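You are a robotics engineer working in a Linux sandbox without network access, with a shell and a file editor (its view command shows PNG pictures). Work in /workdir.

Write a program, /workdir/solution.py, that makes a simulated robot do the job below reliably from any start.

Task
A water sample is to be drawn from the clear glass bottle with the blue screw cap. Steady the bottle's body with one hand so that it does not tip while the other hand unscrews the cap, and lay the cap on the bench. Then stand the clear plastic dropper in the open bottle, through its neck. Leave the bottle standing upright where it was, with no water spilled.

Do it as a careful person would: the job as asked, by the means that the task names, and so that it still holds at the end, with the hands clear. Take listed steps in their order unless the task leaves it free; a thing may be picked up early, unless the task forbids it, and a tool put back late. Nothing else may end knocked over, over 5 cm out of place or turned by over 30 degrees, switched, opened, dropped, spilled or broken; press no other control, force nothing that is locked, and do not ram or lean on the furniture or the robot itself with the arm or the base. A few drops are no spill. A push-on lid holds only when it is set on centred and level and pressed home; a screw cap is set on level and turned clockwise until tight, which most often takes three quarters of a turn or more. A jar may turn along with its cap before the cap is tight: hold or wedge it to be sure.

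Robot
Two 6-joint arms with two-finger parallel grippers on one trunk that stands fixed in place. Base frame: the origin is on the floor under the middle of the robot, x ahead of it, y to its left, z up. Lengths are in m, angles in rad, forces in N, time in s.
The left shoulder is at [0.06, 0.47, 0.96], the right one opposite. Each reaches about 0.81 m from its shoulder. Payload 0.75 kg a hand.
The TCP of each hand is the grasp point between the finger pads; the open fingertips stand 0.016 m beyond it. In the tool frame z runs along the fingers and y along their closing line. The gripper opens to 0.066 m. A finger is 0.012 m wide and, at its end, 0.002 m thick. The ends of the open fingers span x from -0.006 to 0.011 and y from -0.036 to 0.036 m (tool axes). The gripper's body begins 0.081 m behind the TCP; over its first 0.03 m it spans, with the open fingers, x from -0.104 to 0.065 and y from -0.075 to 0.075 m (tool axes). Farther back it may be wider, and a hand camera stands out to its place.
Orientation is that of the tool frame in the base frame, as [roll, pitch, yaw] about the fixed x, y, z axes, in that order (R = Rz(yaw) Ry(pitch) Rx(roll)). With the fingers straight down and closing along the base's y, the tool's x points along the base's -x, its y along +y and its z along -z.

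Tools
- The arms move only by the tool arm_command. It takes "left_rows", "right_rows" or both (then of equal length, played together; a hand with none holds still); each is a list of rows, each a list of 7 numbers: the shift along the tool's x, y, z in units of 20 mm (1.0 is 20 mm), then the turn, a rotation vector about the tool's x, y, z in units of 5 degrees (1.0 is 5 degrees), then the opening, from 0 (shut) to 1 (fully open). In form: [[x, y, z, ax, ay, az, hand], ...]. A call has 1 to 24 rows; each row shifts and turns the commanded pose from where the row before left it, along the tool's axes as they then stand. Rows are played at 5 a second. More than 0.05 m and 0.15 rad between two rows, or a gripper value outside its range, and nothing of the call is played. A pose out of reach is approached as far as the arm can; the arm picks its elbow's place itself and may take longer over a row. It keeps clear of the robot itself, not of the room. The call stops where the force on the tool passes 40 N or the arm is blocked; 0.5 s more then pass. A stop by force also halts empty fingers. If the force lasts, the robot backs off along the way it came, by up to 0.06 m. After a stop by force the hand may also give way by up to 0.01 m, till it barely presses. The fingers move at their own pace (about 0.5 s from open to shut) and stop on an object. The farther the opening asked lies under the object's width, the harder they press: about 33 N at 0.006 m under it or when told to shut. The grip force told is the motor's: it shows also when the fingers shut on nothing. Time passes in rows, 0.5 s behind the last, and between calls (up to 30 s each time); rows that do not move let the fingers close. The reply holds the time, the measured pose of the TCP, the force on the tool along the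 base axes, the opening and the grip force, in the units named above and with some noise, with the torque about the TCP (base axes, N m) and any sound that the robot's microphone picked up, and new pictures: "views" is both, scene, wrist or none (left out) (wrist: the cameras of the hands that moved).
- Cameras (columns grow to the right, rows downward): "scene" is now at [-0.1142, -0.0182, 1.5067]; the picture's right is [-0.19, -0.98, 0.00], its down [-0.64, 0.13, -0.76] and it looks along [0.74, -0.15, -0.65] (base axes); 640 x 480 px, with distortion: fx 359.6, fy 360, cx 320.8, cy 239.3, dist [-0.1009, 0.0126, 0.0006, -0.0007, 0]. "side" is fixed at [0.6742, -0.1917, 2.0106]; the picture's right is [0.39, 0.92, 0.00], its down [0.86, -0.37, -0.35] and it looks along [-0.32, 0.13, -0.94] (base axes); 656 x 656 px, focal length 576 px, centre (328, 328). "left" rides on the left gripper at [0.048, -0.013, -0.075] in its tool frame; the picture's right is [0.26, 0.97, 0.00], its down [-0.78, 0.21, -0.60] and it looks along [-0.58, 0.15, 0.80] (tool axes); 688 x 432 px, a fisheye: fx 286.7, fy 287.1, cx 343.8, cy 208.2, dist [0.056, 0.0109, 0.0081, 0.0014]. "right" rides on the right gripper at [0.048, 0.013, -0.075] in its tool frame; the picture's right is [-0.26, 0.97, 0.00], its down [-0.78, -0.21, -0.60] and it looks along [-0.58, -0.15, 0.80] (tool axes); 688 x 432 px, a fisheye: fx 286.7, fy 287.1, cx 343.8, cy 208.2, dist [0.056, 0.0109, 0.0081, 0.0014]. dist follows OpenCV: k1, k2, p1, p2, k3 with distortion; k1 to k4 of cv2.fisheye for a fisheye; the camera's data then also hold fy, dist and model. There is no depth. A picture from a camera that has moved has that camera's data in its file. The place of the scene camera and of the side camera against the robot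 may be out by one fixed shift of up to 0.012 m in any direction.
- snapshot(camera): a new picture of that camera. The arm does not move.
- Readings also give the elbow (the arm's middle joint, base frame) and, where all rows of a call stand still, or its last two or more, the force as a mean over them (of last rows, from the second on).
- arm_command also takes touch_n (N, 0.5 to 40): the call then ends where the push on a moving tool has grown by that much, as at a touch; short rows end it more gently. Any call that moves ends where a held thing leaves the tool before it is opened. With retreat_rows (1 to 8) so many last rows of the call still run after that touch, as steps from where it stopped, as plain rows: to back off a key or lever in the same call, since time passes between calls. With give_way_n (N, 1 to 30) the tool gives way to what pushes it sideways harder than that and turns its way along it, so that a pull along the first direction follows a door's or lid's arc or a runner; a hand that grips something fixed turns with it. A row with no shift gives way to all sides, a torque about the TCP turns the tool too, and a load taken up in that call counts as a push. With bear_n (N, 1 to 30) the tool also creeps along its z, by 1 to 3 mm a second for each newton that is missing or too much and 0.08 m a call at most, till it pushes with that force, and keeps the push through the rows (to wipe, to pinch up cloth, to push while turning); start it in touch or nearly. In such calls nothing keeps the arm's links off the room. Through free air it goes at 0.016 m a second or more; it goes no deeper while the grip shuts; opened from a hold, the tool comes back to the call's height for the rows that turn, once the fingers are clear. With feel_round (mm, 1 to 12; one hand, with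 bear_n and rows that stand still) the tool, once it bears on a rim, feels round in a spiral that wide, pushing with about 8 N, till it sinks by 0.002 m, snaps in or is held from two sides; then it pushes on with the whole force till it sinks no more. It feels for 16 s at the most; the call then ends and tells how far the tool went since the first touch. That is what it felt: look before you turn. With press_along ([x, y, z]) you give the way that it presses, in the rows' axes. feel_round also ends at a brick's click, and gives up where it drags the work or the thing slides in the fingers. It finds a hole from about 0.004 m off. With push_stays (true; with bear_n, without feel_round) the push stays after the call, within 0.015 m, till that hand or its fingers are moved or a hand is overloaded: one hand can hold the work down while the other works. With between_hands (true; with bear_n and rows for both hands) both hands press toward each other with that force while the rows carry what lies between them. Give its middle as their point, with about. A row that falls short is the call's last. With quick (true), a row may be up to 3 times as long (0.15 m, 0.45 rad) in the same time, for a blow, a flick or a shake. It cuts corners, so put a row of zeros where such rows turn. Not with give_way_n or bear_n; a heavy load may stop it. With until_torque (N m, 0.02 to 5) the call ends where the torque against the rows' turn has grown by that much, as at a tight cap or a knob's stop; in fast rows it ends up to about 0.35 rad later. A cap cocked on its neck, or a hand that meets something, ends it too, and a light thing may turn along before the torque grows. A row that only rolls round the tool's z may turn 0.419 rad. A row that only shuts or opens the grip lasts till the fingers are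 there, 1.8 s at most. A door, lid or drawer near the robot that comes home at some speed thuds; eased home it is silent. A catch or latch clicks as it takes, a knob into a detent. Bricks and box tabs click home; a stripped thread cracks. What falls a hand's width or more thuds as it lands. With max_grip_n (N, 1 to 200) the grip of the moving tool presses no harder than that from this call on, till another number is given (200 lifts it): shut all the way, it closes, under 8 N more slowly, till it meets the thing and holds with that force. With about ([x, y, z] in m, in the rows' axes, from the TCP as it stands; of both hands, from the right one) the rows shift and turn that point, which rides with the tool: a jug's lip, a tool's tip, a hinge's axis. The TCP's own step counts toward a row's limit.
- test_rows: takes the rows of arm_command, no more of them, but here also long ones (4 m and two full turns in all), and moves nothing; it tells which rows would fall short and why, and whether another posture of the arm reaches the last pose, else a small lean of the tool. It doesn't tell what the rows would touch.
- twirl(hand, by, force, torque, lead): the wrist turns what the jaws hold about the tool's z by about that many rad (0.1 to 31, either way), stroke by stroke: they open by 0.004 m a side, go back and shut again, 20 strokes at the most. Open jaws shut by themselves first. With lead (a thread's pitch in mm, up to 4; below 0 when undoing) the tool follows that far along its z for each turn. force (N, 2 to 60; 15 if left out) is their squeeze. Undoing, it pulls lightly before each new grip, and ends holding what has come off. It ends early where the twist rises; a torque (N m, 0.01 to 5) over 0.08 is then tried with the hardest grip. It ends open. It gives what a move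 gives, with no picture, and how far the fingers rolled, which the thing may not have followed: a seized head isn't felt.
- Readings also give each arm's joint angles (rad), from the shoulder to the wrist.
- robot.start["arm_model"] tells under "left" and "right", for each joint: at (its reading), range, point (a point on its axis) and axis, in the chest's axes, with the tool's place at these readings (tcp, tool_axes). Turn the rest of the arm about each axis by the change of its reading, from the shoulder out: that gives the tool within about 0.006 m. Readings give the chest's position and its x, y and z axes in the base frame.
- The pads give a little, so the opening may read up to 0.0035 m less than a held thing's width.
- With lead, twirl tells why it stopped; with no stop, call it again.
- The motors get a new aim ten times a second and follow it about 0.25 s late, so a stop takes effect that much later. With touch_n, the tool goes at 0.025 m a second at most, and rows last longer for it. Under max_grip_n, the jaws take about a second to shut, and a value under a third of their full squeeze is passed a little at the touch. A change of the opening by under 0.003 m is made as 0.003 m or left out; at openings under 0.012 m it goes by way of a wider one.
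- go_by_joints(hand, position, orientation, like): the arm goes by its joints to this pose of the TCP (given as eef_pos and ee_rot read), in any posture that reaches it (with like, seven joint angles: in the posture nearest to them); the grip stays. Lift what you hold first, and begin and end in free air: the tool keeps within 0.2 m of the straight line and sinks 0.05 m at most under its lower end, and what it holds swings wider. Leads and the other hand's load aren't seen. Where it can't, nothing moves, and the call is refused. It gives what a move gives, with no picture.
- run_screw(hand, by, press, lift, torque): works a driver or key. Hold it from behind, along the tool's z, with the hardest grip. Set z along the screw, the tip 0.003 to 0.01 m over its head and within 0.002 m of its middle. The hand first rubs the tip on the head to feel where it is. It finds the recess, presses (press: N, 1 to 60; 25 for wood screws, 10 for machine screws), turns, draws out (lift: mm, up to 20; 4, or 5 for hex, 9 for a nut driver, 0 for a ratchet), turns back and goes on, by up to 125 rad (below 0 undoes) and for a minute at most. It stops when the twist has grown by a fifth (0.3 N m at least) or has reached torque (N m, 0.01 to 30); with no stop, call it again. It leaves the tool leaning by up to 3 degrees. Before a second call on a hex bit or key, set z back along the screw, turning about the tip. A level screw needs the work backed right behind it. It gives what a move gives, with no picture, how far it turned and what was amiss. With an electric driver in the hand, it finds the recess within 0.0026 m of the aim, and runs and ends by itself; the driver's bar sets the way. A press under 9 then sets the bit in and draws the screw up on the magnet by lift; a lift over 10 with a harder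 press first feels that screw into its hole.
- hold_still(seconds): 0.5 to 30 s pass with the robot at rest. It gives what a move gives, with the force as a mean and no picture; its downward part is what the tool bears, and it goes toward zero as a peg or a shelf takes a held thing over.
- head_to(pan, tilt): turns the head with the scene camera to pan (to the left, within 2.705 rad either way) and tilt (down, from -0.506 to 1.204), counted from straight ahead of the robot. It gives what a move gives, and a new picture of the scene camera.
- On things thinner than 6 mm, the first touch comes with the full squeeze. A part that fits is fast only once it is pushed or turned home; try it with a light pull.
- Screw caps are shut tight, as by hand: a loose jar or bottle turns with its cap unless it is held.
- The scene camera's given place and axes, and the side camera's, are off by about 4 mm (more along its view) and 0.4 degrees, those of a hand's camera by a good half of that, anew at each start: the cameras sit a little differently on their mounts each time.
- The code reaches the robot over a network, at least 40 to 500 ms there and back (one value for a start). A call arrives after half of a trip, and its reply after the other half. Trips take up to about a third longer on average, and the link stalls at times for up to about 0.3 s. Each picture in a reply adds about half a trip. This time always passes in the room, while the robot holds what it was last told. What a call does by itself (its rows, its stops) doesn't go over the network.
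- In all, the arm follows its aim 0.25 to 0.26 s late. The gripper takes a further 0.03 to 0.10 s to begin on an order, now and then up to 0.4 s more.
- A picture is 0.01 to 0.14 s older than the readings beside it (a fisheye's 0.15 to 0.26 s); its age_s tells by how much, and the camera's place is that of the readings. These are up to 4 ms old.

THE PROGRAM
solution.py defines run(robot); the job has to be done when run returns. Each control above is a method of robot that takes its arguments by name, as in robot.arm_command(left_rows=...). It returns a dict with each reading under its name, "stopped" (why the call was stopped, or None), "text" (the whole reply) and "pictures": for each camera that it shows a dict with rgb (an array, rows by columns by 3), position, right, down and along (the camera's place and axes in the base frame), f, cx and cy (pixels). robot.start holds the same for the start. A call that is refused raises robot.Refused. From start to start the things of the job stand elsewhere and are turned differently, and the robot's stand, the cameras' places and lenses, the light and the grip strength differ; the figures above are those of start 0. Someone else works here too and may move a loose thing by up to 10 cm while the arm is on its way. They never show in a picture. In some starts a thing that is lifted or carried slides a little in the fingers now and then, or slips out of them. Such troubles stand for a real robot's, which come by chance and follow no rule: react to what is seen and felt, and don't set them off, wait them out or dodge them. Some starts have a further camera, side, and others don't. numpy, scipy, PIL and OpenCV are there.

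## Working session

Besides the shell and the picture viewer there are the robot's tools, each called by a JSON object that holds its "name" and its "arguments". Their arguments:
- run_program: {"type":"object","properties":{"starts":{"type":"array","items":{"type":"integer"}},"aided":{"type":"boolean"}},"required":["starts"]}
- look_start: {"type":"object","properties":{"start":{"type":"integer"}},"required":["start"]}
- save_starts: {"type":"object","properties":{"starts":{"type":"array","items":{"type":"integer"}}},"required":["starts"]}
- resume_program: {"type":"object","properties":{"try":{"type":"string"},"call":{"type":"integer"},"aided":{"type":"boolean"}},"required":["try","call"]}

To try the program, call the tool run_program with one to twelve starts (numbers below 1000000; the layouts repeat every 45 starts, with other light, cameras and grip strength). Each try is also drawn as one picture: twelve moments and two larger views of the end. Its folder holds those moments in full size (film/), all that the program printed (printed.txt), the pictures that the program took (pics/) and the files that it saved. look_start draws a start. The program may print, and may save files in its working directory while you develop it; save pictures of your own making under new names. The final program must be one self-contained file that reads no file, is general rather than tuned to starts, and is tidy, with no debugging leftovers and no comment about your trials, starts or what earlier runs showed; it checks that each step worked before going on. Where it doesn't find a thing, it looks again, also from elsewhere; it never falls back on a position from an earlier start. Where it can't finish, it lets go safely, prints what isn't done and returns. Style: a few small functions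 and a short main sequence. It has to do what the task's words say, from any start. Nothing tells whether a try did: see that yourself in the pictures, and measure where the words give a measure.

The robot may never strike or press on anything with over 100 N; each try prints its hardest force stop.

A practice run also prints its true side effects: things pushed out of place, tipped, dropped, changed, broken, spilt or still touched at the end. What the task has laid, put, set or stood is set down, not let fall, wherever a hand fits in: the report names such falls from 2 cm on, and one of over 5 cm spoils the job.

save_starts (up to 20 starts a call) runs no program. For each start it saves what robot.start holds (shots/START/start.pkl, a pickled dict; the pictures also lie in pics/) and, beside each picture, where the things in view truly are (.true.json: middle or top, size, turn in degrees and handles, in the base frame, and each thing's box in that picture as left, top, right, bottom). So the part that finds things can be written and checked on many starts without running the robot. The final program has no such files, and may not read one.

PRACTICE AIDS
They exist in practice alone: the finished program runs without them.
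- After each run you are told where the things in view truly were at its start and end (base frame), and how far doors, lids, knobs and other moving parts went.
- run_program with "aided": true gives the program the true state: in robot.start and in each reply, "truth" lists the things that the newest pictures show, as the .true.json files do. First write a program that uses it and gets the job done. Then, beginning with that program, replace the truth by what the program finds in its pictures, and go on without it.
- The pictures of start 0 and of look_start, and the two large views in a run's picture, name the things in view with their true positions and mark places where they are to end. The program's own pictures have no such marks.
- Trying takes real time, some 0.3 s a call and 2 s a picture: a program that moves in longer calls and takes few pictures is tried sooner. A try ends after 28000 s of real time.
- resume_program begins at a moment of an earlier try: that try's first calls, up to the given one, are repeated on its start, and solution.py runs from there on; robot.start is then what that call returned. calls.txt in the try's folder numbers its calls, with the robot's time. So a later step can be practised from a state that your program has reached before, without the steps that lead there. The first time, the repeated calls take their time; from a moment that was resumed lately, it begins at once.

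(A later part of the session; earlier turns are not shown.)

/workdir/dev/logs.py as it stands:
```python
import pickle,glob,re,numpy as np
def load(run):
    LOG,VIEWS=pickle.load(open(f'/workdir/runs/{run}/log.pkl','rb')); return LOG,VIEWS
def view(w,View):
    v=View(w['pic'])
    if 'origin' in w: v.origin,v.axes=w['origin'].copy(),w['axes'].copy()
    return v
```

```bash
cd /workdir; sed -n 420,860p solution.py
```

```text
        self.state.update(reply)
        return reply

    def snapshot(self, camera):
        return View(self.call("snapshot", camera=camera)["pictures"][camera])

    def head_views(self):
        for pan, tilt in (self.robot.start["head pan, tilt"], (0.35, 0.8), (-0.35, 0.8), (0.0, 0.72)):
            yield View(self.call("head_to", pan=pan, tilt=tilt)["pictures"]["scene"])


class Arm:
    """A soft arm that goes to true poses.

    Its camera tells how the hand is off its readings (twist, shift). Its joints tell how they trail their command:
    by a steady sag (bias), and by their friction, of which slack is the share taken up.
    """

    def __init__(self, rig, name):
        self.rig, self.name = rig, name
        self.side = 1 if name == "left" else -1
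        self.signs = np.array([-self.side, 1, 1, -self.side, 1, -self.side])
        self.shoulder = np.array(rig.state["chest position"]) + rig.state["arm_model"][name]["point"][1]
        self.twist, self.shift = np.eye(3), np.zeros(3)
        self.bias, self.slack = np.zeros(6), np.zeros(6)
        self.command, self.opening = self.read_pose(), 1.0
        self.mount, self.mount_trust = np.zeros(3), 0.7
        self.check_mount(View(rig.state["pictures"][name]))

    def reading(self, key):
        return self.rig.state[f"{self.name}_{key}"]

    def read_pose(self):
        return np.array(self.reading("eef_pos")), Rotation.from_euler("xyz", self.reading("ee_rot")).as_matrix()

    def as_read(self, p, R):
        read = self.twist.T @ R
        return p - self.shift + HAND * (read - R)[:, 2], read

    def pose(self):
        p, read = self.read_pose()
        R = self.twist @ read
        return p + self.shift + HAND * (R - read)[:, 2], R

    def joints(self):
        return self.refine(np.delete(self.reading("joint angles"), 2) * self.signs, *self.read_pose())

    def bearing(self, point):
        return np.arctan2(*(point - self.shoulder)[1::-1])

    def check_mount(self, view):
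        """Finds how far the camera sits off its given place on the hand."""
        p, R = self.read_pose()
        seen, trust = fit_fingers(view, p, R, self.side)
        if self.opening == 1 and trust >= self.mount_trust:
            self.mount, self.mount_trust = (p - seen) @ R, trust

    def look(self):
        """Takes a picture, learns the hand's twist from it and gives it with the camera's true place."""
        view = self.rig.snapshot(self.name)
        self.check_mount(view)
        twist = view.misalignment(self.twist)
        if np.linalg.norm(rotvec(twist)) < 0.16:
            self.twist = twist
        p, R = self.pose()
        view.origin = p + R @ self.mount + self.twist @ (view.origin - self.read_pose()[0])
        view.axes = view.axes @ self.twist.T
        return view

    def forward(self, q):
        R = rot("z", q[0]) @ rot("y", q[1])
        p = self.shoulder + UPPER_ARM * R @ rot("y", ELBOW_KINK) @ UP
        R = R @ rot("y", q[2] - np.pi / 2)
        p = p + R[:, 0] * FOREARM
        R = R @ rot("x", q[3]) @ rot("y", q[4]) @ rot("x", q[5])
        return p + R[:, 0] * HAND, R @ rot("y", np.pi / 2)

    def refine(self, q, p, R):
        """Joints next to q for a pose next to its own; the forearm does not roll while the wrist is straight."""
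        def miss(joints):
            p1, R1 = self.forward(joints)
            return np.r_[p - p1, 0.2 * rotvec(R @ R1.T)]

        damping = np.diag([1e-4] * 3 + [1e-4 if abs(q[4]) > 0.12 else 1] + [1e-4] * 2)
        for _ in range(2):
            e = miss(q)
            J = np.stack([(e - miss(q + 1e-5 * d)) / 1e-5 for d in np.eye(6)], 1)
            q = q + np.linalg.solve(J.T @ J + damping, J.T @ e)
        return q

    def inverse(self, p, R):
        """The joints for a true pose; NaN where it is out of reach."""
        p, R = self.as_read(p, R)
        w = p - HAND * R[:, 2] - self.shoulder
        d = np.linalg.norm(w)
        if not 0.1 < d < UPPER_ARM + FOREARM:
            return np.full(6, np.nan)
        lift = np.arccos((UPPER_ARM ** 2 + d * d - FOREARM ** 2) / (2 * UPPER_ARM * d))
        bend = np.arccos((UPPER_ARM ** 2 + FOREARM ** 2 - d * d) / (2 * UPPER_ARM * FOREARM))
        q = [np.arctan2(w[1], w[0]), np.arccos(w[2] / d) - lift - ELBOW_KINK, np.pi - bend + ELBOW_KINK]
        M = (rot("z", q[0]) @ rot("y", q[1] + q[2] - np.pi / 2)).T @ R @ rot("y", -np.pi / 2)
        return np.array([*q, np.arctan2(M[1, 0], -M[2, 0]), np.arccos(M[0, 0].clip(-1, 1)), np.arctan2(*M[0, 1:])])

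    def line(self, p, R, step):
        """The joints along the straight way to a true pose."""
        q = self.joints()
        (p0, R0), (p, R) = self.forward(q), self.as_read(p, R)
        turn = rotvec(R0.T @ R)
        n = int(max(np.linalg.norm(p - p0) / step, np.linalg.norm(turn) / (6 * step))) + 1
        path = []
        for s in np.arange(1, n + 1) / n:
            q = np.clip(self.refine(q, p0 + s * (p - p0), R0 @ matrix(s * turn)), JOINT_LOW - 0.05, JOINT_HIGH + 0.05)
            path.append(q)
        return path

    def rows_to(self, q):
        """The rows that bring the joints to q against their sag and friction."""
        (p0, R0), (p, R) = self.command, self.forward(q + self.bias + STICTION * self.slack)
        turn = rotvec(R0.T @ R)
        n = int(max(np.linalg.norm(p - p0) / 0.045, np.linalg.norm(turn) / 0.14)) + 1
        self.command = p, R
        return [[*map(float, (R0 @ matrix(turn * i / n)).T @ (p - p0) / n / 0.02),
                 *map(float, np.degrees(turn) / n / 5), self.opening] for i in range(n)]

    def rest(self, count):
        return [[0.0] * 6 + [self.opening]] * count

    def play(self, rows):
        """Tells whether all rows were played in full."""
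        for i in range(0, len(rows), 24):
            reply = self.rig.call("arm_command", **{self.name + "_rows": rows[i:i + 24]})
            if reply["stopped"]:
                self.command, self.slack = self.read_pose(), np.clip(-self.bias / STICTION, -1, 1)
                if "left the tool" in reply["stopped"]:
                    raise Failure(f"what the {self.name} hand held has slipped out")
                return False
            if "out of reach" in reply["text"]:
                self.rebase()
                return False
        return True

    def rebase(self):
        self.command = self.forward(self.joints() + self.bias + STICTION * self.slack)

    def settle(self, start, learn):
        """Splits the gap between command and joints into their sag and their friction."""
        now = self.joints()
        offset = self.refine(now, *self.command) - now
        if learn:
            slid = (np.abs(now - start) > 0.004) & (np.abs(self.slack) > 0.99)
            held = np.clip(self.bias, offset - STICTION, offset + STICTION)
            self.bias = np.clip(np.where(slid, offset - STICTION * self.slack, held), -MOST_SAG, MOST_SAG)
        self.slack = np.clip((offset - self.bias) / STICTION, -1, 1)
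        if learn:
            self.rebase()

    def follow(self, path, learn=True):
        start = last = self.joints()
        rows = []
        for q in path:
            moving = np.abs(q - last) > 6e-4
            before, self.slack = self.slack, np.where(moving, np.sign(q - last), self.slack)
            if not rows and np.max(np.abs(self.slack - before) * STICTION) > 0.008:
                rows += self.rows_to(last)
            rows += self.rows_to(q)
            last = np.where(moving, q, last)
        done = self.play(rows + self.rest(1))
        if done:
            self.settle(start, learn)
        return done

    def move(self, p, R, step=0.015, tries=1, learn=True):
        """Goes straight to a pose. Where the hand may be held back, learn is to be off."""
        for _ in range(tries):
            if not any(self.follow(self.line(p, R, step), learn) for _ in range(2)):
                raise Failure(f"the {self.name} arm is blocked")
            reached, turned = self.pose()
            if np.linalg.norm(reached - p) < 0.0018 and np.linalg.norm(rotvec(turned @ R.T)) < 0.015:
                break

    def touch_down(self, p, R):
        """Sinks past a pose in small steps; where something stops the hand, takes the push off and says so."""
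        path, heights = self.line(p - 0.025 * UP, R, 0.0025), []
        change = path[-1] - self.joints()
        self.slack = np.where(np.abs(change) > 0.003, np.sign(change), self.slack)
        for q in path:
            self.play(self.rows_to(q) + self.rest(1))
            heights.append(self.pose()[0][2])
            if heights[-1] < p[2] - 0.012:
                return False
            if len(heights) >= 6 and heights[-1] > heights[-4] - 0.0013:
                break
        self.slack = np.zeros(6)
        self.play(self.rows_to(self.joints()))
        return True

    def rise(self, z):
        p, R = self.pose()
        if p[2] < z - 0.01:
            self.move(at_height(p, z), R, step=0.01)

    def travel(self, goal):
        """Goes from one posture to another in an arc over the things on the bench."""
        start = self.joints()
        size = np.abs(goal - start).max()
        share = np.linspace(0, 1, int(size / 0.08) + 4)[1:, None]
        arc = min(0.3, 0.15 * size) * np.sin(np.pi * share) * [0, -1, 0, 0, 0, 0]
        if not self.follow(start + share * (goal - start) + arc):
            raise Failure(f"the {self.name} arm is blocked")

    def reach(self, p, R):
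        goal = self.inverse(p, R)
        if np.isnan(goal).any():
            raise Failure(f"the {self.name} arm does not reach that far")
        self.travel(goal.clip(JOINT_LOW, JOINT_HIGH))

    def park(self):
        self.travel(PARKED)

    def roll(self, angle):
        count = int(abs(angle) / 0.25) + 1
        self.command = self.command[0], self.command[1] @ rot("z", angle)
        self.play([[0.0] * 5 + [float(np.degrees(angle) / count / 5), self.opening]] * count)

    def grip(self, width):
        """Opens or shuts to a width, and gives the width reached."""
        self.opening = float(np.clip(width / FULL_OPENING, 0, 1))
        if not self.play(self.rest(3)):
            self.play(self.rest(3))
        return self.reading("width")

    def check_held(self, width, thing):
        if self.reading("width") < width:
            raise Failure(f"the {thing} is not in the hand")


# Planning

def cheapest(options):
    return min(options, key=lambda option: option[0])


def dropper_points(dropper):
    return dropper[0] + np.linspace(-DROPPER_END, DROPPER_END, 9)[:, None] * level(dropper[1])


def clearance(p, R, bottle):
    heights = np.linspace(0.02, 0.125, 8)
    local = (at_height(bottle, BENCH) + heights[:, None] * UP - p) @ R
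    outside = np.maximum(HAND_BOXES[:, :1] - local, local - HAND_BOXES[:, 1:]).clip(0)
    return (np.linalg.norm(outside, axis=2) - np.interp(heights, [0.085, 0.115], [BOTTLE_RADIUS, 0.02])).min()


def strain(arm, poses):
    """How near a way through these poses comes to the joints' limits or to a straight wrist."""
    path = np.array([arm.inverse(*pose) for pose in poses])
    margin = np.minimum(path - JOINT_LOW, JOINT_HIGH - path)
    if not (margin.min() > 0 and np.all(np.abs(np.diff(path, axis=0)) < 0.9)):
        return np.inf
    cramped = ([0.2, 0.2, 0.5, 0.2, 0.2, 0.2] - margin).max()
    return float(3 * max(cramped, 0.3 - path[:, 4].min(), 0) + 0.1 * abs(path[0, 3]))


def approach_cost(arm, poses, bottle):
    """The strain on the way down to a thing, and more where the hand passes close to the bottle."""
    cost = strain(arm, poses)
    if np.isfinite(cost):
        way = np.vstack([np.linspace(poses[0][0], poses[1][0], 4), poses[2][0]])
        cost += 100 * max(0.022 - min(clearance(p, poses[0][1], bottle) for p in way), 0)
    return cost


def hold_pose(arm, bottle, back=HOLD_DEPTH, z=NECK_LEVEL, pitch=HOLD_PITCH):
    """Points the hand at the bottle, in the arm's own plane so that the wrist can pass through straight."""
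    askew = np.arctan2(*(arm.twist @ aim(arm.bearing(bottle), HOLD_PITCH))[1::-1, 2]) - arm.bearing(bottle)
    azimuth = arm.bearing(bottle) + askew * (1 - (HAND + back) / apart(bottle, arm.shoulder))
    return at_height(bottle - back * level(azimuth), z), aim(azimuth, pitch)


def lookout_pose(arm, bottle):
    distance = apart(bottle, arm.shoulder)
    far = np.interp(distance, [0.5, 0.72], [0, 1])
    return hold_pose(arm, bottle, max(0.1 + 0.1 * far, distance - 0.52), BENCH + 0.26 + 0.04 * far, 1.1 - 0.2 * far)


def survey_pose(arm, point):
    azimuth, pitch = arm.bearing(point), np.interp(apart(point, arm.shoulder), [0.45, 0.75], [np.pi / 2, 0.9])
    return at_height(point - (0.05 + 0.18 / np.tan(pitch)) * level(azimuth), BENCH + 0.19), aim(azimuth, pitch)


def cap_poses(arm, place, roll=0.0):
    """The poses above, near and at a cap on the bench."""
    azimuth = arm.bearing(place)
    R, p = aim(azimuth, np.pi / 2, roll), at_height(place, BENCH + 0.02)
    above = at_height(p - max(apart(p, arm.shoulder) - 0.45, 0) * level(azimuth), BENCH + 0.19)
    return [(above, R), (p + 0.04 * UP, R), (p, R)]


def pick_poses(arm, dropper, grip):
    """The same for the dropper. A grip is its place along it, the hand's lean along and across it, and its turn."""
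    (centre, heading), (along, lean, across, turn) = dropper, grip
    R = matrix(across * level(heading)) @ aim(heading + turn, np.pi / 2 - lean)
    p = centre + along * level(heading) - GRIP_DEPTH * R[:, 2]
    return [(p + 0.17 * UP - 0.07 * level(arm.bearing(p)), R), (p - 0.06 * R[:, 2], R), (p, R)]


def insert_poses(arm, bottle, lean, swing, seat=None):
    """The poses that hang the dropper plumb: well above the mouth, just over it, halfway in, and standing."""
    R = aim(arm.bearing(bottle) + swing, lean, np.pi)
    grip, axis = seat or (GRIP_DEPTH * UP, -UP @ R)
    R = matrix(np.cross(UP, R @ axis)) @ R
    return [(at_height(bottle, MOUTH_LEVEL + z) - R @ grip, R) for z in (0.18, 0.158, 0.097, 0.014)]


def plan_spot(arms, bench, bottle, dropper):
    """Where to open the bottle, and which hands carry it there, hold it and unscrew its cap."""
    options = []
    spots = np.vstack([bottle, grid([0.42, 0, CAP_LEVEL], [0.1, 0.26], 0.01).reshape(-1, 3)])
    for (twister, holder), spot in product((arms, arms[::-1]), spots):
        carrier = holder if apart([bottle, spot], holder.shoulder).max() < 0.72 else twister
        stretch = max(apart(spot, twister.shoulder) - 0.478, apart(spot, holder.shoulder) - 0.76,
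                      apart(bottle, carrier.shoulder) - 0.74)
        if stretch < 0.025 and apart(spot, twister.shoulder) > 0.43:
            room = bench.value(bench.room, np.linspace(bottle, spot, 20))
            crowding = 3 * (np.linspace(min(room[0], 0.06), 0.06, 20) - room).max().clip(0)
            crowding += (0.065 - off_segment(dropper_points(dropper), bottle, spot).min()).clip(0)
            effort = apart(bottle, spot) + apart(spot, holder.shoulder) / 2 + 0.25 * (carrier is twister)
            options.append((effort + 20 * (crowding + max(stretch, 0)), spot, carrier, holder, twister))
    if not options:
        raise Failure("the bottle stands out of reach")
    return cheapest(options)[1:]


def plan_station(arms, home, spot):
    """Where the open bottle waits for the dropper: at home, unless that is too far off to lower the dropper in."""
    if min(apart(home, arm.shoulder) for arm in arms) < 0.675:
        return home
    return home + 0.09 * (spot - home) / apart(spot, home)


def plan_cap_place(arm, bench, bottle, home, dropper):
    """A free place off the dropper, off the bottle's way home and off the hand's way to the bottle."""
    places = grid([0.42, 0, BENCH], [0.16, 0.4], 0.01).reshape(-1, 3)
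    to_hand, room = arm.shoulder if apart(bottle, home) > 0.03 else bottle, bench.value(bench.room, places)
    lack = np.max([apart(places, arm.shoulder) - 0.52, 0.05 - room,
                   0.14 - apart(places, bottle), 0.1 - off_segment(places, bottle, home),
                   0.09 - off_segment(places, bottle, to_hand), 0.09 - off_segment(places, home, to_hand),
                   0.1 - apart(places[:, None], dropper_points(dropper)).min(1)], axis=0)
    return places[(20 * lack.clip(0) + 3 * (0.08 - room).clip(0) + apart(places, bottle)).argmin()]


def plan_cap_pick(arms, cap, bottle):
    return cheapest([(approach_cost(arm, cap_poses(arm, cap, roll), bottle) + 0.1 * abs(roll), arm, roll)
                     for arm in arms for roll in np.arange(-2.4, 2.5, 0.4)])


def plan_insert(arm, bottle, lean):
    return min((strain(arm, insert_poses(arm, bottle, lean, swing)) + 0.2 * abs(swing), swing)
               for swing in (-0.9, -0.6, -0.35, 0.35, 0.6, 0.9))


def pick_cost(arm, dropper, grip, bottle):
    return approach_cost(arm, pick_poses(arm, dropper, grip), bottle) + 2 * abs(grip[2])


def plan_pick(arms, dropper, bottle):
    """The arm and the grip on the bulb that serve best to stand the dropper in the bottle."""
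    options = []
    for arm, lean in product(arms, (0.0, 0.17, 0.35, 0.52, 0.7)):
        ahead = plan_insert(arm, bottle, lean)[0] + 0.6 * abs(lean - 0.15)
        grips = [(BULB_GRIP, lean, across, 0) for across in (0, -0.15, 0.15)]
        options += [(ahead + pick_cost(arm, dropper, grip, bottle), arm, grip) for grip in grips]
    return cheapest(options)


def plan_fetch(arms, dropper, bottle):
    """The arm and the grip that serve best just to lay the dropper elsewhere."""
    grips = product((-0.055, -0.02, 0.015), (0.0, 0.25, 0.5, 0.7), (0, -0.15, 0.15, -0.3, 0.3), (0, np.pi))
    return cheapest([(pick_cost(arm, dropper, grip, bottle) + 3 * abs(grip[0] + 0.055) + 0.2 * grip[1], arm, grip)
                     for grip in grips for arm in arms])


def plan_lay(arms, arm, grip, bench, dropper, bottle, cap):
    """The nearest way to lay the dropper so that it can be taken for the bottle, if there is one."""
    centre, heading = dropper
    moves = product(grid(centre, 0.24, 0.03).reshape(-1, 3), np.arange(-2, 2.1, 0.4))
    options = [(np.inf, None)]
    for place, turn in sorted(moves, key=lambda move: apart(move[0], centre) + 0.08 * abs(move[1])):
        way = [(centre + s * (place - centre), heading + s * turn) for s in np.linspace(0, 1, 6)]
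        points = np.array([dropper_points(step) for step in way])
        if (bench.value(bench.room, points[-1]).min() < 0.025 or apart(points[-1], cap).min() < 0.065
                or apart(points[1:], bottle).min() < 0.06):
            continue
        poses = [pick_poses(arm, step, grip)[2] for step in way]
        cost = strain(arm, poses) - strain(arm, poses[:1]) + approach_cost(arm, pick_poses(arm, way[-1], grip), bottle)
        if cost < 0.8 and min(clearance(*pose, bottle) for pose in poses[1:]) > 0.015:
            options.append((max(cost, plan_pick(arms, way[-1], bottle)[0]), way[-1]))
            if options[-1][0] < 0.4:
                break
    return cheapest(options)[1]


# The job

class Job:
    """What is known of the things, and the steps that are done with them."""

    def __init__(self, robot):
        self.rig = Rig(robot)
        self.arms = [Arm(self.rig, "left"), Arm(self.rig, "right")]
        self.bench = self.bottle = self.dropper = self.cap = None
        self.first_seen = self.home = None  # the bottle's first place, to the head and to the hand that carries it
        self.spot = self.station = self.carrier = self.holder = self.twister = None
        self.keeper = None  # the hand that is on the bottle
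        self.load = None  # the hand that holds the cap or the dropper, and the poses that lay it down
        self.decoys = []  # places where the head saw a dropper and the hand saw none
        self.capped, self.dropped = True, False

    def bottle_in(self, view, guess, reach):
        found, score = locate(view, capped_marks if self.capped else open_marks, guess, reach)
        return found if score > (0.45 if self.capped else 0.3 if np.max(reach) < 0.05 else 0.42) else None

    def dropper_in(self, view, centre, reach, heading=None, decoys=()):
        def allowed(points):
            off_decoys = np.all([apart(points, decoy) > 0.06 for decoy in decoys], axis=0)
            return self.bench.value(self.bench.bare, points) & off_decoys & ~view.behind_bottle(points, self.bottle)

        score, found = spot_dropper(view, centre, reach, heading, allowed)
        return found if score > (0.38 if heading is None else 0.27) else None

    def find_bottle(self):
        """Looks with the head; where that fails, with a hand at the place where the bottle was left."""
        for view in self.rig.head_views():
            found = None if self.capped else self.bottle_in(view, self.bottle, 0.045)
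            if found is None:
                found = self.bottle_in(view, np.array([0.5, 0, CAP_LEVEL]), [0.26, 0.38])
            if found is not None:
                self.bottle = at_height(found, CAP_LEVEL)
                self.bench = self.bench or Bench(view, self.bottle)
                return
        if self.home is None:
```

```bash
cd /workdir; sed -n 860,1240p solution.py
```

```text
        if self.home is None:
            raise Failure("the bottle is not in sight")
        self.carrier.reach(*lookout_pose(self.carrier, self.bottle))
        self.sight_bottle(self.carrier, 0.045)
        self.carrier.park()
        self.bottle = self.bottle + self.first_seen - self.home

    def find_dropper(self):
        """Looks with the head; where that fails, a hand is to look where it last lay, or else behind the bottle."""
        areas = [(self.dropper[0], 0.12)] if self.dropper else []
        for view in self.rig.head_views():
            for area in areas + [(np.array([0.45, 0, DROPPER_LEVEL]), [0.2, 0.36])]:
                found = self.dropper_in(view, *area, decoys=self.decoys)
                if found:
                    self.dropper = found
                    return
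        self.dropper, self.decoys = self.dropper or (at_height(self.bottle + [0.1, 0, 0], DROPPER_LEVEL), 0.0), []

    def find_cap(self):
        for view in self.rig.head_views():
            self.cap, score = locate(view, cap_marks, np.array([0.45, 0, BENCH + CAP_HEIGHT / 2]), [0.22, 0.4])
            if score > 0.6:
                return
        raise Failure("the cap is not in sight")

    def sight_bottle(self, arm, reach):
        """From above, the bottle also tells the hand's true height; from its own level, only the way to it."""
        view = arm.look()
        found = self.bottle_in(view, self.bottle, reach)
        if found is None:
            raise Failure("the bottle is not where it was seen")
        if view.origin[2] > MOUTH_LEVEL + 0.02:
            arm.shift[2] += CAP_LEVEL - found[2]
        else:
            found = view.origin + (found - view.origin) * apart(self.bottle, view.origin) / apart(found, view.origin)
        self.bottle = at_height(found, CAP_LEVEL)

    def take_bottle(self, arm):
        self.leave_bottle()
        arm.reach(*lookout_pose(arm, self.bottle))
        self.sight_bottle(arm, 0.045)
        for back, z, pitch, reach in ((0.1, BENCH + 0.19, 0.7, 0.02), (0.06, NECK_LEVEL - 0.008, HOLD_PITCH, 0.012)):
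            arm.move(*hold_pose(arm, self.bottle, back, z, pitch), tries=2)
            if self.capped:
                self.sight_bottle(arm, reach)
            else:
                arm.look()
        self.keeper = arm
        self.grip_neck(self.bottle)

    def held_bottle(self):
        p, R = self.keeper.pose()
        return at_height(p + HOLD_DEPTH * R[:, 2], CAP_LEVEL)

    def grip_neck(self, place):
        self.keeper.grip(FULL_OPENING)
        self.keeper.move(*hold_pose(self.keeper, place), step=0.008, tries=2)
        if not 0.03 < self.keeper.grip(0) < 0.052:
            raise Failure("the bottle's neck is not in the hand")
        self.bottle = self.held_bottle()

    def grip_body(self):
        """The body is wider than the hand opens, so the fingers bear down on its upper end and shut there."""
        arm = self.keeper
        for z in BODY_LEVEL - np.array([0, 0.005, 0.01]):
            arm.grip(0.064)
            arm.move(*hold_pose(arm, self.bottle, z=BODY_LEVEL + 0.02), step=0.004, tries=2)
            arm.move(*hold_pose(arm, self.bottle, z=z), step=0.003, learn=False)
            if arm.grip(0) > 0.06:
                return
        raise Failure("the bottle's body is not in the hand")

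    def carry_bottle(self, goal):
        """Lifts the bottle by its neck and stands it at the goal, or short of it as soon as it slides."""
        arm, length = self.keeper, apart(self.bottle, goal)
        if length < 0.012:
            return
        z, width = arm.pose()[0][2], arm.reading("width")
        for place in np.linspace(self.bottle, goal, int(length / 0.03) + 2):
            arm.move(*hold_pose(arm, place, z=z + 0.018), step=0.006, tries=2)
            slid = abs(arm.reading("width") - width) > 0.0006 or arm.pose()[0][2] > z + 0.026
            if slid:
                break
        arm.touch_down(*hold_pose(arm, place, z=z))
        self.bottle = self.held_bottle()
        if slid:
            raise Failure("the bottle slid in the fingers")

    def leave_bottle(self):
        if self.keeper is not None:
            arm, self.bottle, self.keeper = self.keeper, self.held_bottle(), None
            arm.grip(FULL_OPENING)
            arm.rise(NECK_LEVEL)
            arm.move(*hold_pose(arm, self.bottle, 0.06), step=0.008)
            arm.move(*hold_pose(arm, self.bottle, 0.12, BENCH + 0.22, 0.7))
            arm.park()

    def bottle_off(self, place):
        self.find_bottle()
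        return apart(self.bottle - self.first_seen, place - self.home)

    def stand_bottle(self, place):
        if place is not None and self.bottle_off(place) > 0.025:
            self.take_bottle(self.carrier)
            self.carry_bottle(place)
            self.leave_bottle()
            if self.bottle_off(place) > 0.04:
                raise Failure("the bottle does not stand in its place")

    def steady_bottle(self):
        """Brings the bottle within reach of both hands and takes hold of its body."""
        self.find_bottle()
        if self.home is None:
            self.first_seen = self.bottle
            self.find_dropper()
            plan = plan_spot(self.arms, self.bench, self.bottle, self.dropper)
            self.spot, self.carrier, self.holder, self.twister = plan
        self.take_bottle(self.carrier)
        if self.home is None:
            self.home, self.station = self.bottle, plan_station(self.arms, self.bottle, self.spot)
        self.carry_bottle(self.spot)
        if self.holder is not self.carrier:
            self.take_bottle(self.holder)
        self.grip_body()

    def centre_over_cap(self, arm, roll):
        azimuth = arm.bearing(self.bottle)
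        arm.reach(self.bottle - 0.07 * level(azimuth) + 0.091 * UP, aim(azimuth, np.pi / 2))
        self.sight_bottle(arm, 0.045)
        arm.move(self.bottle + 0.046 * UP, aim(azimuth, np.pi / 2, roll), step=0.025, tries=2)
        self.sight_bottle(arm, 0.02)
        arm.move(self.bottle + 0.01 * UP, aim(azimuth, np.pi / 2, roll), step=0.01, tries=3)

    def cap_lifts_off(self, arm):
        (p, R), held = arm.pose(), self.keeper.pose()[0]
        arm.move(p + 0.015 * UP, R, step=0.004, learn=False)
        if arm.reading("width") > 0.04 and (arm.pose()[0] - p - self.keeper.pose()[0] + held)[2] > 0.009:
            return True
        arm.grip(0.058)
        arm.move(p, R, step=0.004, tries=3)
        return False

    def unscrew(self, arm):
        self.centre_over_cap(arm, STROKE / 2 - 1.2 * arm.side)
        for stroke in range(12):
            if not 0.04 < arm.grip(0) < 0.052:
                raise Failure("the cap is not in the hand")
            arm.roll(-STROKE)
            self.keeper.check_held(0.05, "bottle")
            if stroke >= 3 and self.cap_lifts_off(arm):
                return
            arm.grip(0.058)
            arm.roll(STROKE)
        raise Failure("the cap does not come off")

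    def keep_place_for_cap(self, arm):
        self.cap = plan_cap_place(arm, self.bench, self.bottle, self.home, self.dropper)
        self.load = arm, cap_poses(arm, self.cap)

    def open_bottle(self):
        if not self.capped:
            return
        self.steady_bottle()
        arm = self.twister
        self.unscrew(arm)
        self.capped = False
        self.keep_place_for_cap(arm)
        p, R = arm.pose()
        arm.move(p + 0.03 * UP, R, step=0.006)
        arm.move(p + 0.05 * UP - 0.11 * level(arm.bearing(p)), aim(arm.bearing(p), np.pi / 2))
        if self.holder is self.carrier:
            self.grip_neck(self.held_bottle())
            self.carry_bottle(self.station)
        self.leave_bottle()

    def set_down(self):
        """Lays what a hand holds at the place that is kept for it."""
        arm, (above, near, down) = self.load
        if arm.reading("width") > 0.003:
            arm.move(*near, step=0.02, tries=2)
            arm.move(down[0] + 0.012 * UP, down[1], step=0.01, tries=3)
            arm.touch_down(*down)
        self.load, self.dropped = None, arm.reading("width") < 0.003
        if not self.dropped:
            arm.grip(arm.reading("width") + 0.024)
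            arm.move(*near, step=0.01)
        arm.move(*above)
        arm.grip(FULL_OPENING)
        arm.park()

    def take_up_cap(self):
        self.find_cap()
        cost, arm, roll = plan_cap_pick(self.arms, self.cap, self.bottle)
        if cost > 1.5:
            raise Failure("the cap lies out of reach")
        arm.reach(*survey_pose(arm, self.cap))
        cap, score = locate(arm.look(), cap_marks, self.cap, 0.045)
        if score < 0.45:
            raise Failure("the cap is not where it was seen")
        above, near, down = cap_poses(arm, cap, roll)
        arm.reach(*above)
        arm.move(*near, tries=2)
        arm.move(*down, step=0.008, tries=2)
        arm.grip(0)
        self.keep_place_for_cap(arm)
        arm.move(*above)

    def lay_cap(self):
        if self.dropped:
            self.take_up_cap()
        if self.load:
            arm, poses = self.load
            arm.move(*poses[0], step=0.02)
            self.set_down()
        if self.capped or self.dropped:
            raise Failure("the cap is not in the hand")

    def survey_dropper(self, arm):
        """Looks at the dropper from above; tells whether it lies as it was thought to."""
        centre, heading = self.dropper
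        for aside in (0, 0.06):
            arm.reach(*survey_pose(arm, centre + aside * level(arm.bearing(centre) + 2.2 * arm.side)))
            view = arm.look()
            self.dropper = self.dropper_in(view, centre, 0.12) or self.dropper_in(view, centre, 0.035, heading)
            if self.dropper:
                return apart(self.dropper[0], centre) < 0.045 and np.cos(self.dropper[1] - heading) > 0.97
        self.decoys.append(centre)
        raise Failure("the dropper is not where it was seen")

    def sight_dropper(self, arm, grip):
        above, (p, R), _ = pick_poses(arm, self.dropper, grip)
        arm.reach(*above)
        for back in (0, 0.4):
            arm.move(p + back * (above[0] - p), R, tries=2)
            found = self.dropper_in(arm.look(), self.dropper[0], 0.02, self.dropper[1])
            if found:
                return found
        raise Failure("the dropper is not where it was seen")

    def pick_dropper(self, arm, grip):
        self.dropper = self.sight_dropper(arm, grip)
        poses = pick_poses(arm, self.dropper, grip)
        self.load, (p, R) = (arm, poses), poses[2]
        arm.grip(0.036)
        arm.move(p + 0.012 * UP, R, step=0.01, tries=3)
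        arm.touch_down(p, R)
        arm.grip(0)
        arm.move(p + 0.04 * UP, R, step=0.008)
        arm.check_held(0.009 if grip[0] == BULB_GRIP else 0.003, "dropper")

    def lay_dropper_anew(self, arm, grip):
        place = plan_lay(self.arms, arm, grip, self.bench, self.dropper, self.bottle, self.cap)
        if place is None:
            arm.park()
            return
        self.pick_dropper(arm, grip)
        self.load = arm, pick_poses(arm, place, grip)
        self.set_down()
        self.find_dropper()

    def take_dropper(self):
        """Takes the dropper by its bulb; where it lies badly for that, a hand first lays it anew."""
        self.find_dropper()
        for patience in np.arange(1, 4, 0.4):
            cost, arm, grip = plan_pick(self.arms, self.dropper, self.bottle)
            if cost > patience:
                _, arm, grip = plan_fetch(self.arms, self.dropper, self.bottle)
            if not self.survey_dropper(arm):
                arm.park()
            elif cost > patience:
                self.lay_dropper_anew(arm, grip)
            else:
                self.pick_dropper(arm, grip)
                arm.move(*pick_poses(arm, self.dropper, grip)[0])
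                return arm, grip[1]
        raise Failure("the dropper cannot be taken by its bulb")

    def aim_dropper(self, arm, lean, swing):
        """Looks from beside the bottle for its mouth, and gives how the dropper sits in the fingers."""
        (grips, axes, oddness), scores, sightings = seats(lean), [], 0
        for aside in (0.04, 0.06, 0.03, 0.0, 0.05, 0.03):
            p, R = insert_poses(arm, self.bottle, lean, swing)[0]
            arm.move(p - aside * arm.side * R[:, 1], R, tries=2)
            arm.check_held(0.003, "dropper")
            view = arm.look()
            scores.append(held_score(view, *arm.pose(), grips, axes))
            found = self.bottle_in(view, self.bottle, 0.045)
            if found is not None:
                self.bottle, sightings = at_height(found, CAP_LEVEL), sightings + 1
            if sightings == 3:
                best = (np.mean(scores[-3:], axis=0) - oddness).argmax()
                return grips[best], axes[best]
        raise Failure("the bottle is not where it was seen")

    def enter_mouth(self, arm, lean):
        """Feels the dropper's stem into the mouth, and gives the pose at which the dropper will stand."""
        swing = plan_insert(arm, self.bottle, lean)[1]
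        arm.reach(*insert_poses(arm, self.bottle, lean, swing)[0])
        for short in (0.004, 0.004, 0.01, -0.002):
            seat = self.aim_dropper(arm, lean, swing)
            target = self.bottle - short * level(arm.bearing(self.bottle) + swing)
            above, over, halfway, standing = insert_poses(arm, target, lean, swing, seat)
            arm.move(*over, step=0.006, tries=2)
            arm.look()
            arm.move(*over, step=0.006, tries=2)
            if not arm.touch_down(*halfway) and shows_in_mouth(arm.look(), self.bottle):
                return standing
            arm.move(*above, step=0.01)
        raise Failure("the dropper misses the mouth")

    def release_dropper(self, arm, p, R):
        self.load = None
        arm.grip(0.04)
        for back in (0.035, 0.065, 0.1):
            arm.move(p + 0.045 * UP - back * at_height(R[:, 2], 0), R, step=0.008)
            if shows_in_mouth(arm.look(), self.bottle):
                break
        else:
            raise Failure("the dropper is not seen in the bottle")
        arm.move(p + 0.12 * UP - 0.06 * R[:, 2], R)
        arm.grip(FULL_OPENING)
        arm.park()

    def stand_dropper(self):
        if self.capped:
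            raise Failure("the bottle is not open")
        self.find_bottle()
        arm, lean = self.take_dropper()
        p, R = self.enter_mouth(arm, lean)
        arm.move(p, R, step=0.006, tries=2)
        self.release_dropper(arm, p, R)

    def let_go(self):
        """Puts down whatever is held and takes the hands away."""
        self.leave_bottle()
        if self.load:
            arm, (above, near, _) = self.load
            if np.linalg.norm(arm.pose()[0] - near[0]) > 0.07:
                arm.rise(BENCH + (0.19 if arm.pose()[1][2, 2] < -0.7 else 0.31))
                arm.reach(*above)
            self.set_down()
        for arm in self.arms:
            if np.abs(arm.joints() - PARKED).max() > 0.2:
                arm.grip(FULL_OPENING)
                arm.rise(BENCH + 0.21)
                arm.park()

    def attempt(self, step):
        """Does a step; after any trouble, lets go and begins it anew."""
        for _ in range(8):
            if succeeds(step):
                return True
            for _ in range(3):
                if succeeds(self.let_go):
                    break
        return False


def succeeds(step):
    try:
        step()
    except Failure as failure:
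        print(f"Trouble: {failure}.")
        return False
    return True


def run(robot):
    job = Job(robot)
    steps = [("unscrew the cap", job.open_bottle),
             ("lay the cap on the bench", job.lay_cap),
             ("stand the bottle back", lambda: job.stand_bottle(job.station)),
             ("stand the dropper in the bottle", job.stand_dropper),
             ("leave the bottle where it was", lambda: job.stand_bottle(job.home))]
    undone = [name for name, step in steps if not job.attempt(step)]
    if undone:
        print("Not done:", "; ".join(undone))
```

View /workdir/runs/022_start111/film.png

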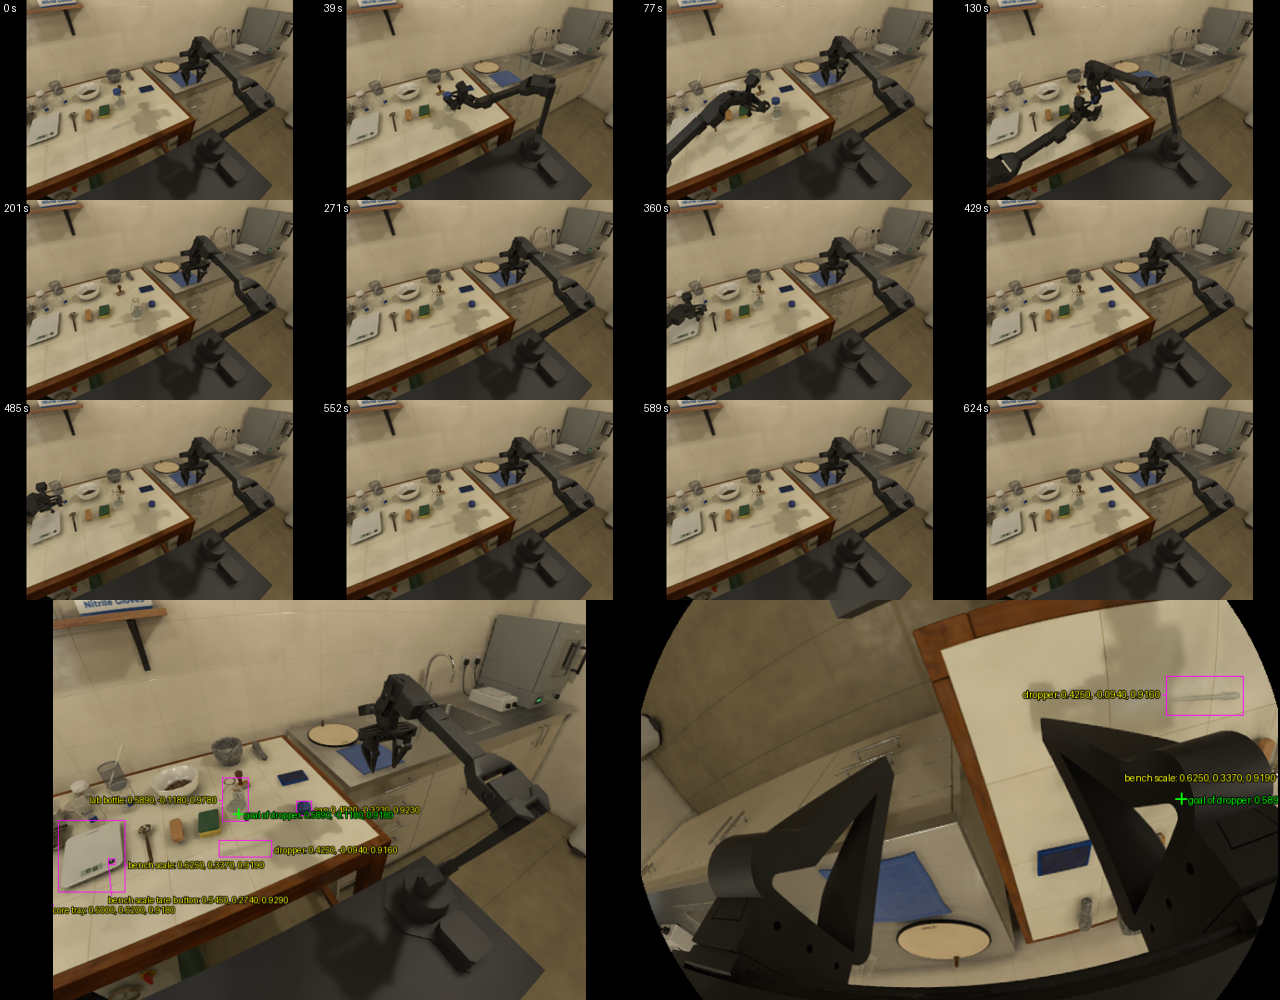

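```bash
cd /workdir; ls runs/022_start111 runs/022_start111/pics | head -100; head -5 runs/022_start111/calls.txt; ls dev
```

```text
runs/022_start111:
calls.txt
film
film.png
pics
printed.txt
solution.py

runs/022_start111/pics:
000_left.json
000_left.png
000_right.json
000_right.png
000_scene.json
000_scene.png
000_side.json
000_side.png
001_scene.json
001_scene.png
002_scene.json
002_scene.png
005_right.json
005_right.png
008_right.json
008_right.png
012_right.json
012_right.png
049_left.json
049_left.png
053_left.json
053_left.png
056_left.json
056_left.png
075_right.json
075_right.png
080_right.json
080_right.png
129_scene.json
129_scene.png
131_right.json
131_right.png
134_right.json
134_right.png
138_right.json
138_right.png
173_scene.json
173_scene.png
174_scene.json
174_scene.png
175_scene.json
175_scene.png
177_left.json
177_left.png
182_left.json
182_left.png
200_scene.json
200_scene.png
201_scene.json
201_scene.png
203_left.json
203_left.png
206_left.json
206_left.png
211_left.json
211_left.png
213_left.json
213_left.png
231_scene.json
231_scene.png
232_scene.json
232_scene.png
234_left.json
234_left.png
238_left.json
238_left.png
257_scene.json
257_scene.png
258_scene.json
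258_scene.png
260_left.json
260_left.png
263_left.json
263_left.png
266_left.json
266_left.png
271_scene.json
271_scene.png
272_scene.json
272_scene.png
274_left.json
274_left.png
277_left.json
277_left.png
280_left.json
280_left.png
284_left.json
284_left.png
288_scene.json
288_scene.png
289_scene.json
1 1.4 s head_to
2 4.5 s head_to
3 9.5 s arm_command
4 9.8 s snapshot
5 13.1 s arm_command
aid.py
base0.py
build.sh
cam.py
capfit.py
data.py
dev_tail.py
dev_tail_v6.py
dev_tail_v7.py
devrig.py
e1.py
e2.py
e3.py
e4.py
faults.py
head.py
head_v4.py
head_v5.py
head_v6.py
head_v7.py
head_v8.py
held_data.py
job.py
job1.py
job2.py
job_v2.py
job_v3.py
job_v4.py
job_v5.py
job_v6.py
job_v7.py
job_v8.py
kin0.py
lay.py
loc.py
logs.py
man.py
mont.py
motion.py
motion_old.py
motion_v3.py
motion_v4.py
motion_v5.py
motion_v6.py
motion_v7.py
motion_v8.py
plan.py
plan_v2.py
plan_v3.py
plan_v4.py
plan_v5.py
plan_v6.py
plan_v7.py
plan_v8.py
post.py
show.py
t1.py
t10.py
t11.py
t12.py
t13.py
t13b.py
t14.py
t15.py
t16.py
t17.py
t18.py
t19.py
t2.py
t20.py
t21.py
t22.py
t23.py
t24.py
t25.py
t26.py
t27.py
t28.py
t29.py
t3.py
t30.py
t31.py
t32.py
t33.py
t4.py
t40.py
t41.py
t42.py
t43.py
t44.py
t5.py
t50.py
t51.py
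t52.py
t53.py
t54.py
t55.py
t56.py
t57.py
t58.py
t59.py
t6.py
t60.py
t61.py
t62.py
t62_0.pkl
t62_0.txt
t62_1.pkl
t62_1.txt
t63.py
t63_0.pkl
t63_0.txt
t63_1.pkl
t63_1.txt
t64.py
t64_0.pkl
t64_0.txt
t64_1.pkl
t64_1.txt
t65.py
t65_0.txt
t65_1.txt
t66.py
t67.py
t68.py
t68_0.txt
t68_1.txt
t69.py
t7.py
t70.py
t70.txt
t8.py
t9.py
tip.py
vis0.py
vision.py
vision_old.py
vision_v2.py
vision_v3.py
vision_v4.py
vision_v5.py
vision_v6.py
vision_v7.py
vision_v8.py
x1.py
x2.py
```

```bash
cd /workdir/dev; cat mont.py; cat data.py | head -60; cat t62.py | head -80; cat dev_tail.py; cat ../runs/022_start111/pics/175_scene.json
```

```text
import sys,cv2,numpy as np,glob,os
def mont(files,out,cols=3,scale=1.0):
    ims=[]
    for f in files:
        im=cv2.imread(f) if isinstance(f,str) else f
        if scale!=1: im=cv2.resize(im,None,fx=scale,fy=scale,interpolation=cv2.INTER_AREA if scale<1 else cv2.INTER_CUBIC)
        if isinstance(f,str): cv2.putText(im,os.path.basename(f)[:-4],(5,18),0,0.55,(0,255,255),1)
        ims.append(im)
    h=max(i.shape[0] for i in ims);w=max(i.shape[1] for i in ims)
    rows=(len(ims)+cols-1)//cols
    M=np.zeros((h*rows,w*cols,3),np.uint8)
    for k,i in enumerate(ims): M[k//cols*h:k//cols*h+i.shape[0],k%cols*w:k%cols*w+i.shape[1]]=i
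    cv2.imwrite(out,M,[1,90])
if __name__=='__main__':
    mont(sys.argv[3:],'/workdir/v/a.jpg',int(sys.argv[1]),float(sys.argv[2]))
import json,glob,pickle,numpy as np
def start(i):
    s=pickle.load(open(f'/workdir/shots/{i}/start.pkl','rb')); th={}
    for f in glob.glob(f'/workdir/shots/{i}/pics/*.true.json'):
        for t in json.load(open(f))['things']: th[t['name']]=t
    return s,th
import sys,glob,re,time,pickle
from logs import *
exec(open('head.py').read()+open('vision.py').read())
np.set_printoptions(precision=2,suppress=True,linewidth=200,sign=' ')
part=int(sys.argv[1]); out=[]
for path in sorted(glob.glob('/workdir/runs/01[5-9]_*'))[part::2]:
    run=path.split('/')[-1]; LOG,V=load(run); txt=open(path+'/dbg.txt').read()
    ns=sorted(set(int(m) for m in re.findall(r'\[(\d+)\]   dropper ',txt)))
    b0=[w for w in V if w['cam']=='scene'][0]; sv=View(b0['pic']); B=at_height(locate(sv,capped_marks,np.array([0.5,0,CAP_LEVEL]),[0.26,0.38])[0],CAP_LEVEL); bench=Bench(sv,B)
    cnt=0
    for w in V:
        if w['n'] not in ns or 'origin' not in w: continue
        d=w['known']['dropper']; c=at_height(d['centre'],DROPPER_LEVEL); h=np.radians(d['yaw'])
        if apart(w['pose'][0],c)>0.13 or cnt>=4: continue
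        cnt+=1; v=view(w,View); bot=at_height(w['known']['lab bottle']['centre'],CAP_LEVEL); survey=w['pose'][0][2]>1.05
        ok=lambda p:bench.value(bench.bare,p)&~v.behind_bottle(p,bot)
        res=[]
        for k in (0.3,0.6,1.0,2.0):
            cc=np.log(v.colour); t=np.maximum(cc[...,2]-cc[...,0]-k*np.maximum(cc.mean(2),-0.4),-0.5); v.tint=lambda t=t:t
            s,(p,a)=spot_dropper(v,c,0.03,h,ok)
            seg=lambda P:np.abs((P-p)@level(a+np.pi/2))>0.015
            nul=spot_dropper(v,c,0.12,None,lambda P:ok(P)&(seg(P)|(apart(P,p)>0.095)))[0] if survey else 0
            res.append((s,nul,*((p-c)@np.array([level(h),level(h+np.pi/2)]).T*1e3),np.degrees((a-h+np.pi)%(2*np.pi)-np.pi)))
        res=np.array(res); clip=(w['pic']['rgb'].max(2)>250).mean()
        print(run[4:].ljust(8),run[:3],w['n'],'S' if survey else 'n','clip %.2f'%clip,res[:,0],res[:,1],np.round(res[:,2]),np.round(res[:,3]),flush=True); out.append((run,w['n'],survey,clip,res))
pickle.dump(out,open('t62_%d.pkl'%part,'wb'))



import pickle,builtins,traceback
_dbg=open('dbg.txt','w')
def print(*a,**k): builtins.print(*a,**k,file=_dbg,flush=True)
np.set_printoptions(precision=3, suppress=True, linewidth=220)
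LOG=[]; TRUE={}; VIEWS=[]
_call=Rig.call
def call(self,tool,**k):
    r=_call(self,tool,**k); LOG.append((tool,k,{a:b for a,b in r.items() if a!='pictures'}))
    for t in r.get('truth',[]) or []:
        o=TRUE.get(t['name'])
        if o and t['name'] in ('cap','dropper','lab bottle','sponge') and np.linalg.norm(np.subtract(o['centre'],t['centre']))>0.01: print(f'[{len(LOG)}]      ~~',t['name'],o['centre'],'->',t['centre'],t.get('yaw'),t.get('tilt'))
        TRUE[t['name']]=t
    if r.get('stopped'): print(f'[{len(LOG)}] STOP',tool,r['stopped'][:90])
    if 'out of reach' in r.get('text',''): print(f'[{len(LOG)}] REACH',[l for l in r['text'].split('\n') if 'out of reach' in l])
    if 'sound' in r.get('text','') or 'heard' in r.get('text',''): print(f'[{len(LOG)}] SOUND',[l for l in r['text'].split('\n') if 'sound' in l or 'heard' in l])
    if tool in('snapshot','head_to'):
        VIEWS.append(dict(n=len(LOG),cam=k.get('camera','scene'),pic=list(r['pictures'].values())[0],truth={t['name']:t for t in r.get('truth',[]) or []},known=dict(TRUE)))
    return r
Rig.call=call
def note(a,tag='',p=None,R=None):
    p1,R1=a.pose(); e='' if p is None else 'err %s %s'%(np.round((p1-p)*1e3,1),np.round(np.degrees(rotvec(R1@R.T)),1))
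    print(f"[{len(LOG)}] {a.name[0]} {tag}",p1,e,'w',a.reading('width'),'F',np.round(a.reading('contact_force')).astype(int),'b',np.round(a.bias*1e3).astype(int),'t',a.rig.state['time'])
def wrap(cls,name,after):
    f=getattr(cls,name)
    def g(self,*a,**k):
        r=f(self,*a,**k); after(self,r,*a,**k); return r
    setattr(cls,name,g)
def tr(*names): return ' '.join(f"{n} {TRUE[n]['centre']} yaw {TRUE[n].get('yaw')} tilt {TRUE[n].get('tilt')};" for n in names if n in TRUE)
wrap(Arm,'move',lambda s,r,p,R,*a,**k:note(s,'mv',p,R))
wrap(Arm,'travel',lambda s,r,q:(note(s,'travel'),print('      dq',np.round((s.joints()-q)*1e3))))
wrap(Arm,'grip',lambda s,r,w:print(f'[{len(LOG)}]   {s.name[0]} grip {w:.3f} -> {r}'))
wrap(Arm,'look',lambda s,v:VIEWS[-1].update(origin=v.origin.copy(),axes=v.axes.copy(),pose=s.pose(),width=s.reading('width')))
wrap(Arm,'touch_down',lambda s,r,p,R:(print('   TOUCH',r,'%.1f'%((s.pose()[0][2]-p[2])*1e3)),show_tip() if p[2]>1.1 else None))
wrap(Job,'sight_bottle',lambda s,r,arm,*a,**k:print(f'[{len(LOG)}]   bottle',s.bottle,'mount',arm.mount*1e3,'shift %.1f'%(arm.shift[2]*1e3),'twist',np.round(np.degrees(rotvec(arm.twist)),1),tr('lab bottle')))
wrap(Job,'dropper_in',lambda s,r,*a,**k:print(f'[{len(LOG)}]   dropper',r and (r[0],round(np.degrees(r[1]))),tr('dropper')))
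def show_tip():
    d=TRUE.get('dropper'); b=TRUE.get('lab bottle')
    if d and b:
        y,t=np.radians([d['yaw'],d['tilt']]); ax=np.array([np.cos(y)*abs(np.cos(t)),np.sin(y)*abs(np.cos(t)),-np.sin(t)])
        tip=np.array(d['centre'])+0.0775*ax
        print('      TIP',np.round((tip-at_height(b['centre'],MOUTH_LEVEL))*1e3),'BULB',np.round((tip-0.13*ax-at_height(b['centre'],MOUTH_LEVEL))*1e3),tr('dropper','lab bottle'))
def fwrap(name,after):
    f=globals()[name]
    def g(*a,**k):
        r=f(*a,**k); after(r,*a,**k); return r
    globals()[name]=g
fwrap('locate',lambda r,*a:print('   locate %.2f'%r[1],r[0]))
fwrap('spot_dropper',lambda r,*a:print('   dropper score %.2f'%r[0]))
fwrap('rim_veiled',lambda r,*a:print('   PALE',a[2],r))
fwrap('plan_spot',lambda r,*a:print('PLAN spot',r[0],r[1].name,r[2].name))
fwrap('plan_fetch',lambda r,*a:print('PLAN fetch',r[0],r[1].name,r[2]))
fwrap('plan_lay',lambda r,*a:print('PLAN lay',r))
fwrap('plan_cap_place',lambda r,*a:print('PLAN cap',r))
fwrap('held_score',lambda r,v,p,R,g,ax:print('      SEAT1 swing %.0f yaw %.1f score %.0f'%(np.degrees(np.arctan2(ax[r.argmax(),2],-ax[r.argmax(),0])),np.degrees(ax[r.argmax(),1]),r.max())))
wrap(Job,'aim_dropper',lambda s,r,arm,lean,swing:print('      SEAT lean %.2f pivot %.0f yaw %.1f aside %.0f'%(lean,np.degrees(np.arctan2(r[1][2],-r[1][0])-lean),np.degrees(r[1][1]),r[0][1]*1e3)))
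wrap(Job,'pick_dropper',lambda s,r,arm,grip:print('PICKED',arm.name,grip,arm.reading('width')))
fwrap('shows_in_mouth',lambda r,*a:(print('   GUARD' if JOB.load else '   POST',r),show_tip()))
wrap(Job,'carry_bottle',lambda s,r,g:print('CARRIED',s.bottle,tr('lab bottle')))
wrap(Job,'grip_body',lambda s,r:print('BODY',s.keeper.reading('width'),s.keeper.pose()[0][2]))
_td=Arm.touch_down
def td(self,p,R):
    if p[2]>1.1: show_tip()
    return _td(self,p,R)
Arm.touch_down=td
wrap(Job,'__init__',lambda s,r,robot:globals().update(JOB=s))
_run=run
def run(robot):
    try: (globals().get('experiment') or _run)(robot)
    except Exception as e: print(traceback.format_exc()); builtins.print('EXC',len(LOG),repr(e))
    finally: pickle.dump((LOG,VIEWS),open('log.pkl','wb'))
{"position": [-0.1229, -0.0468, 1.5101], "right": [-0.486, -0.874, 0.0], "down": [-0.5455, 0.3034, -0.7813], "along": [0.6828, -0.3797, -0.6242], "f": 311.8, "cx": 320.8, "cy": 239.3, "fy": 312.1, "dist": [-0.1009, 0.0126, 0.0006, -0.0007, 0], "model": "radial", "age_s": 0.045}
```

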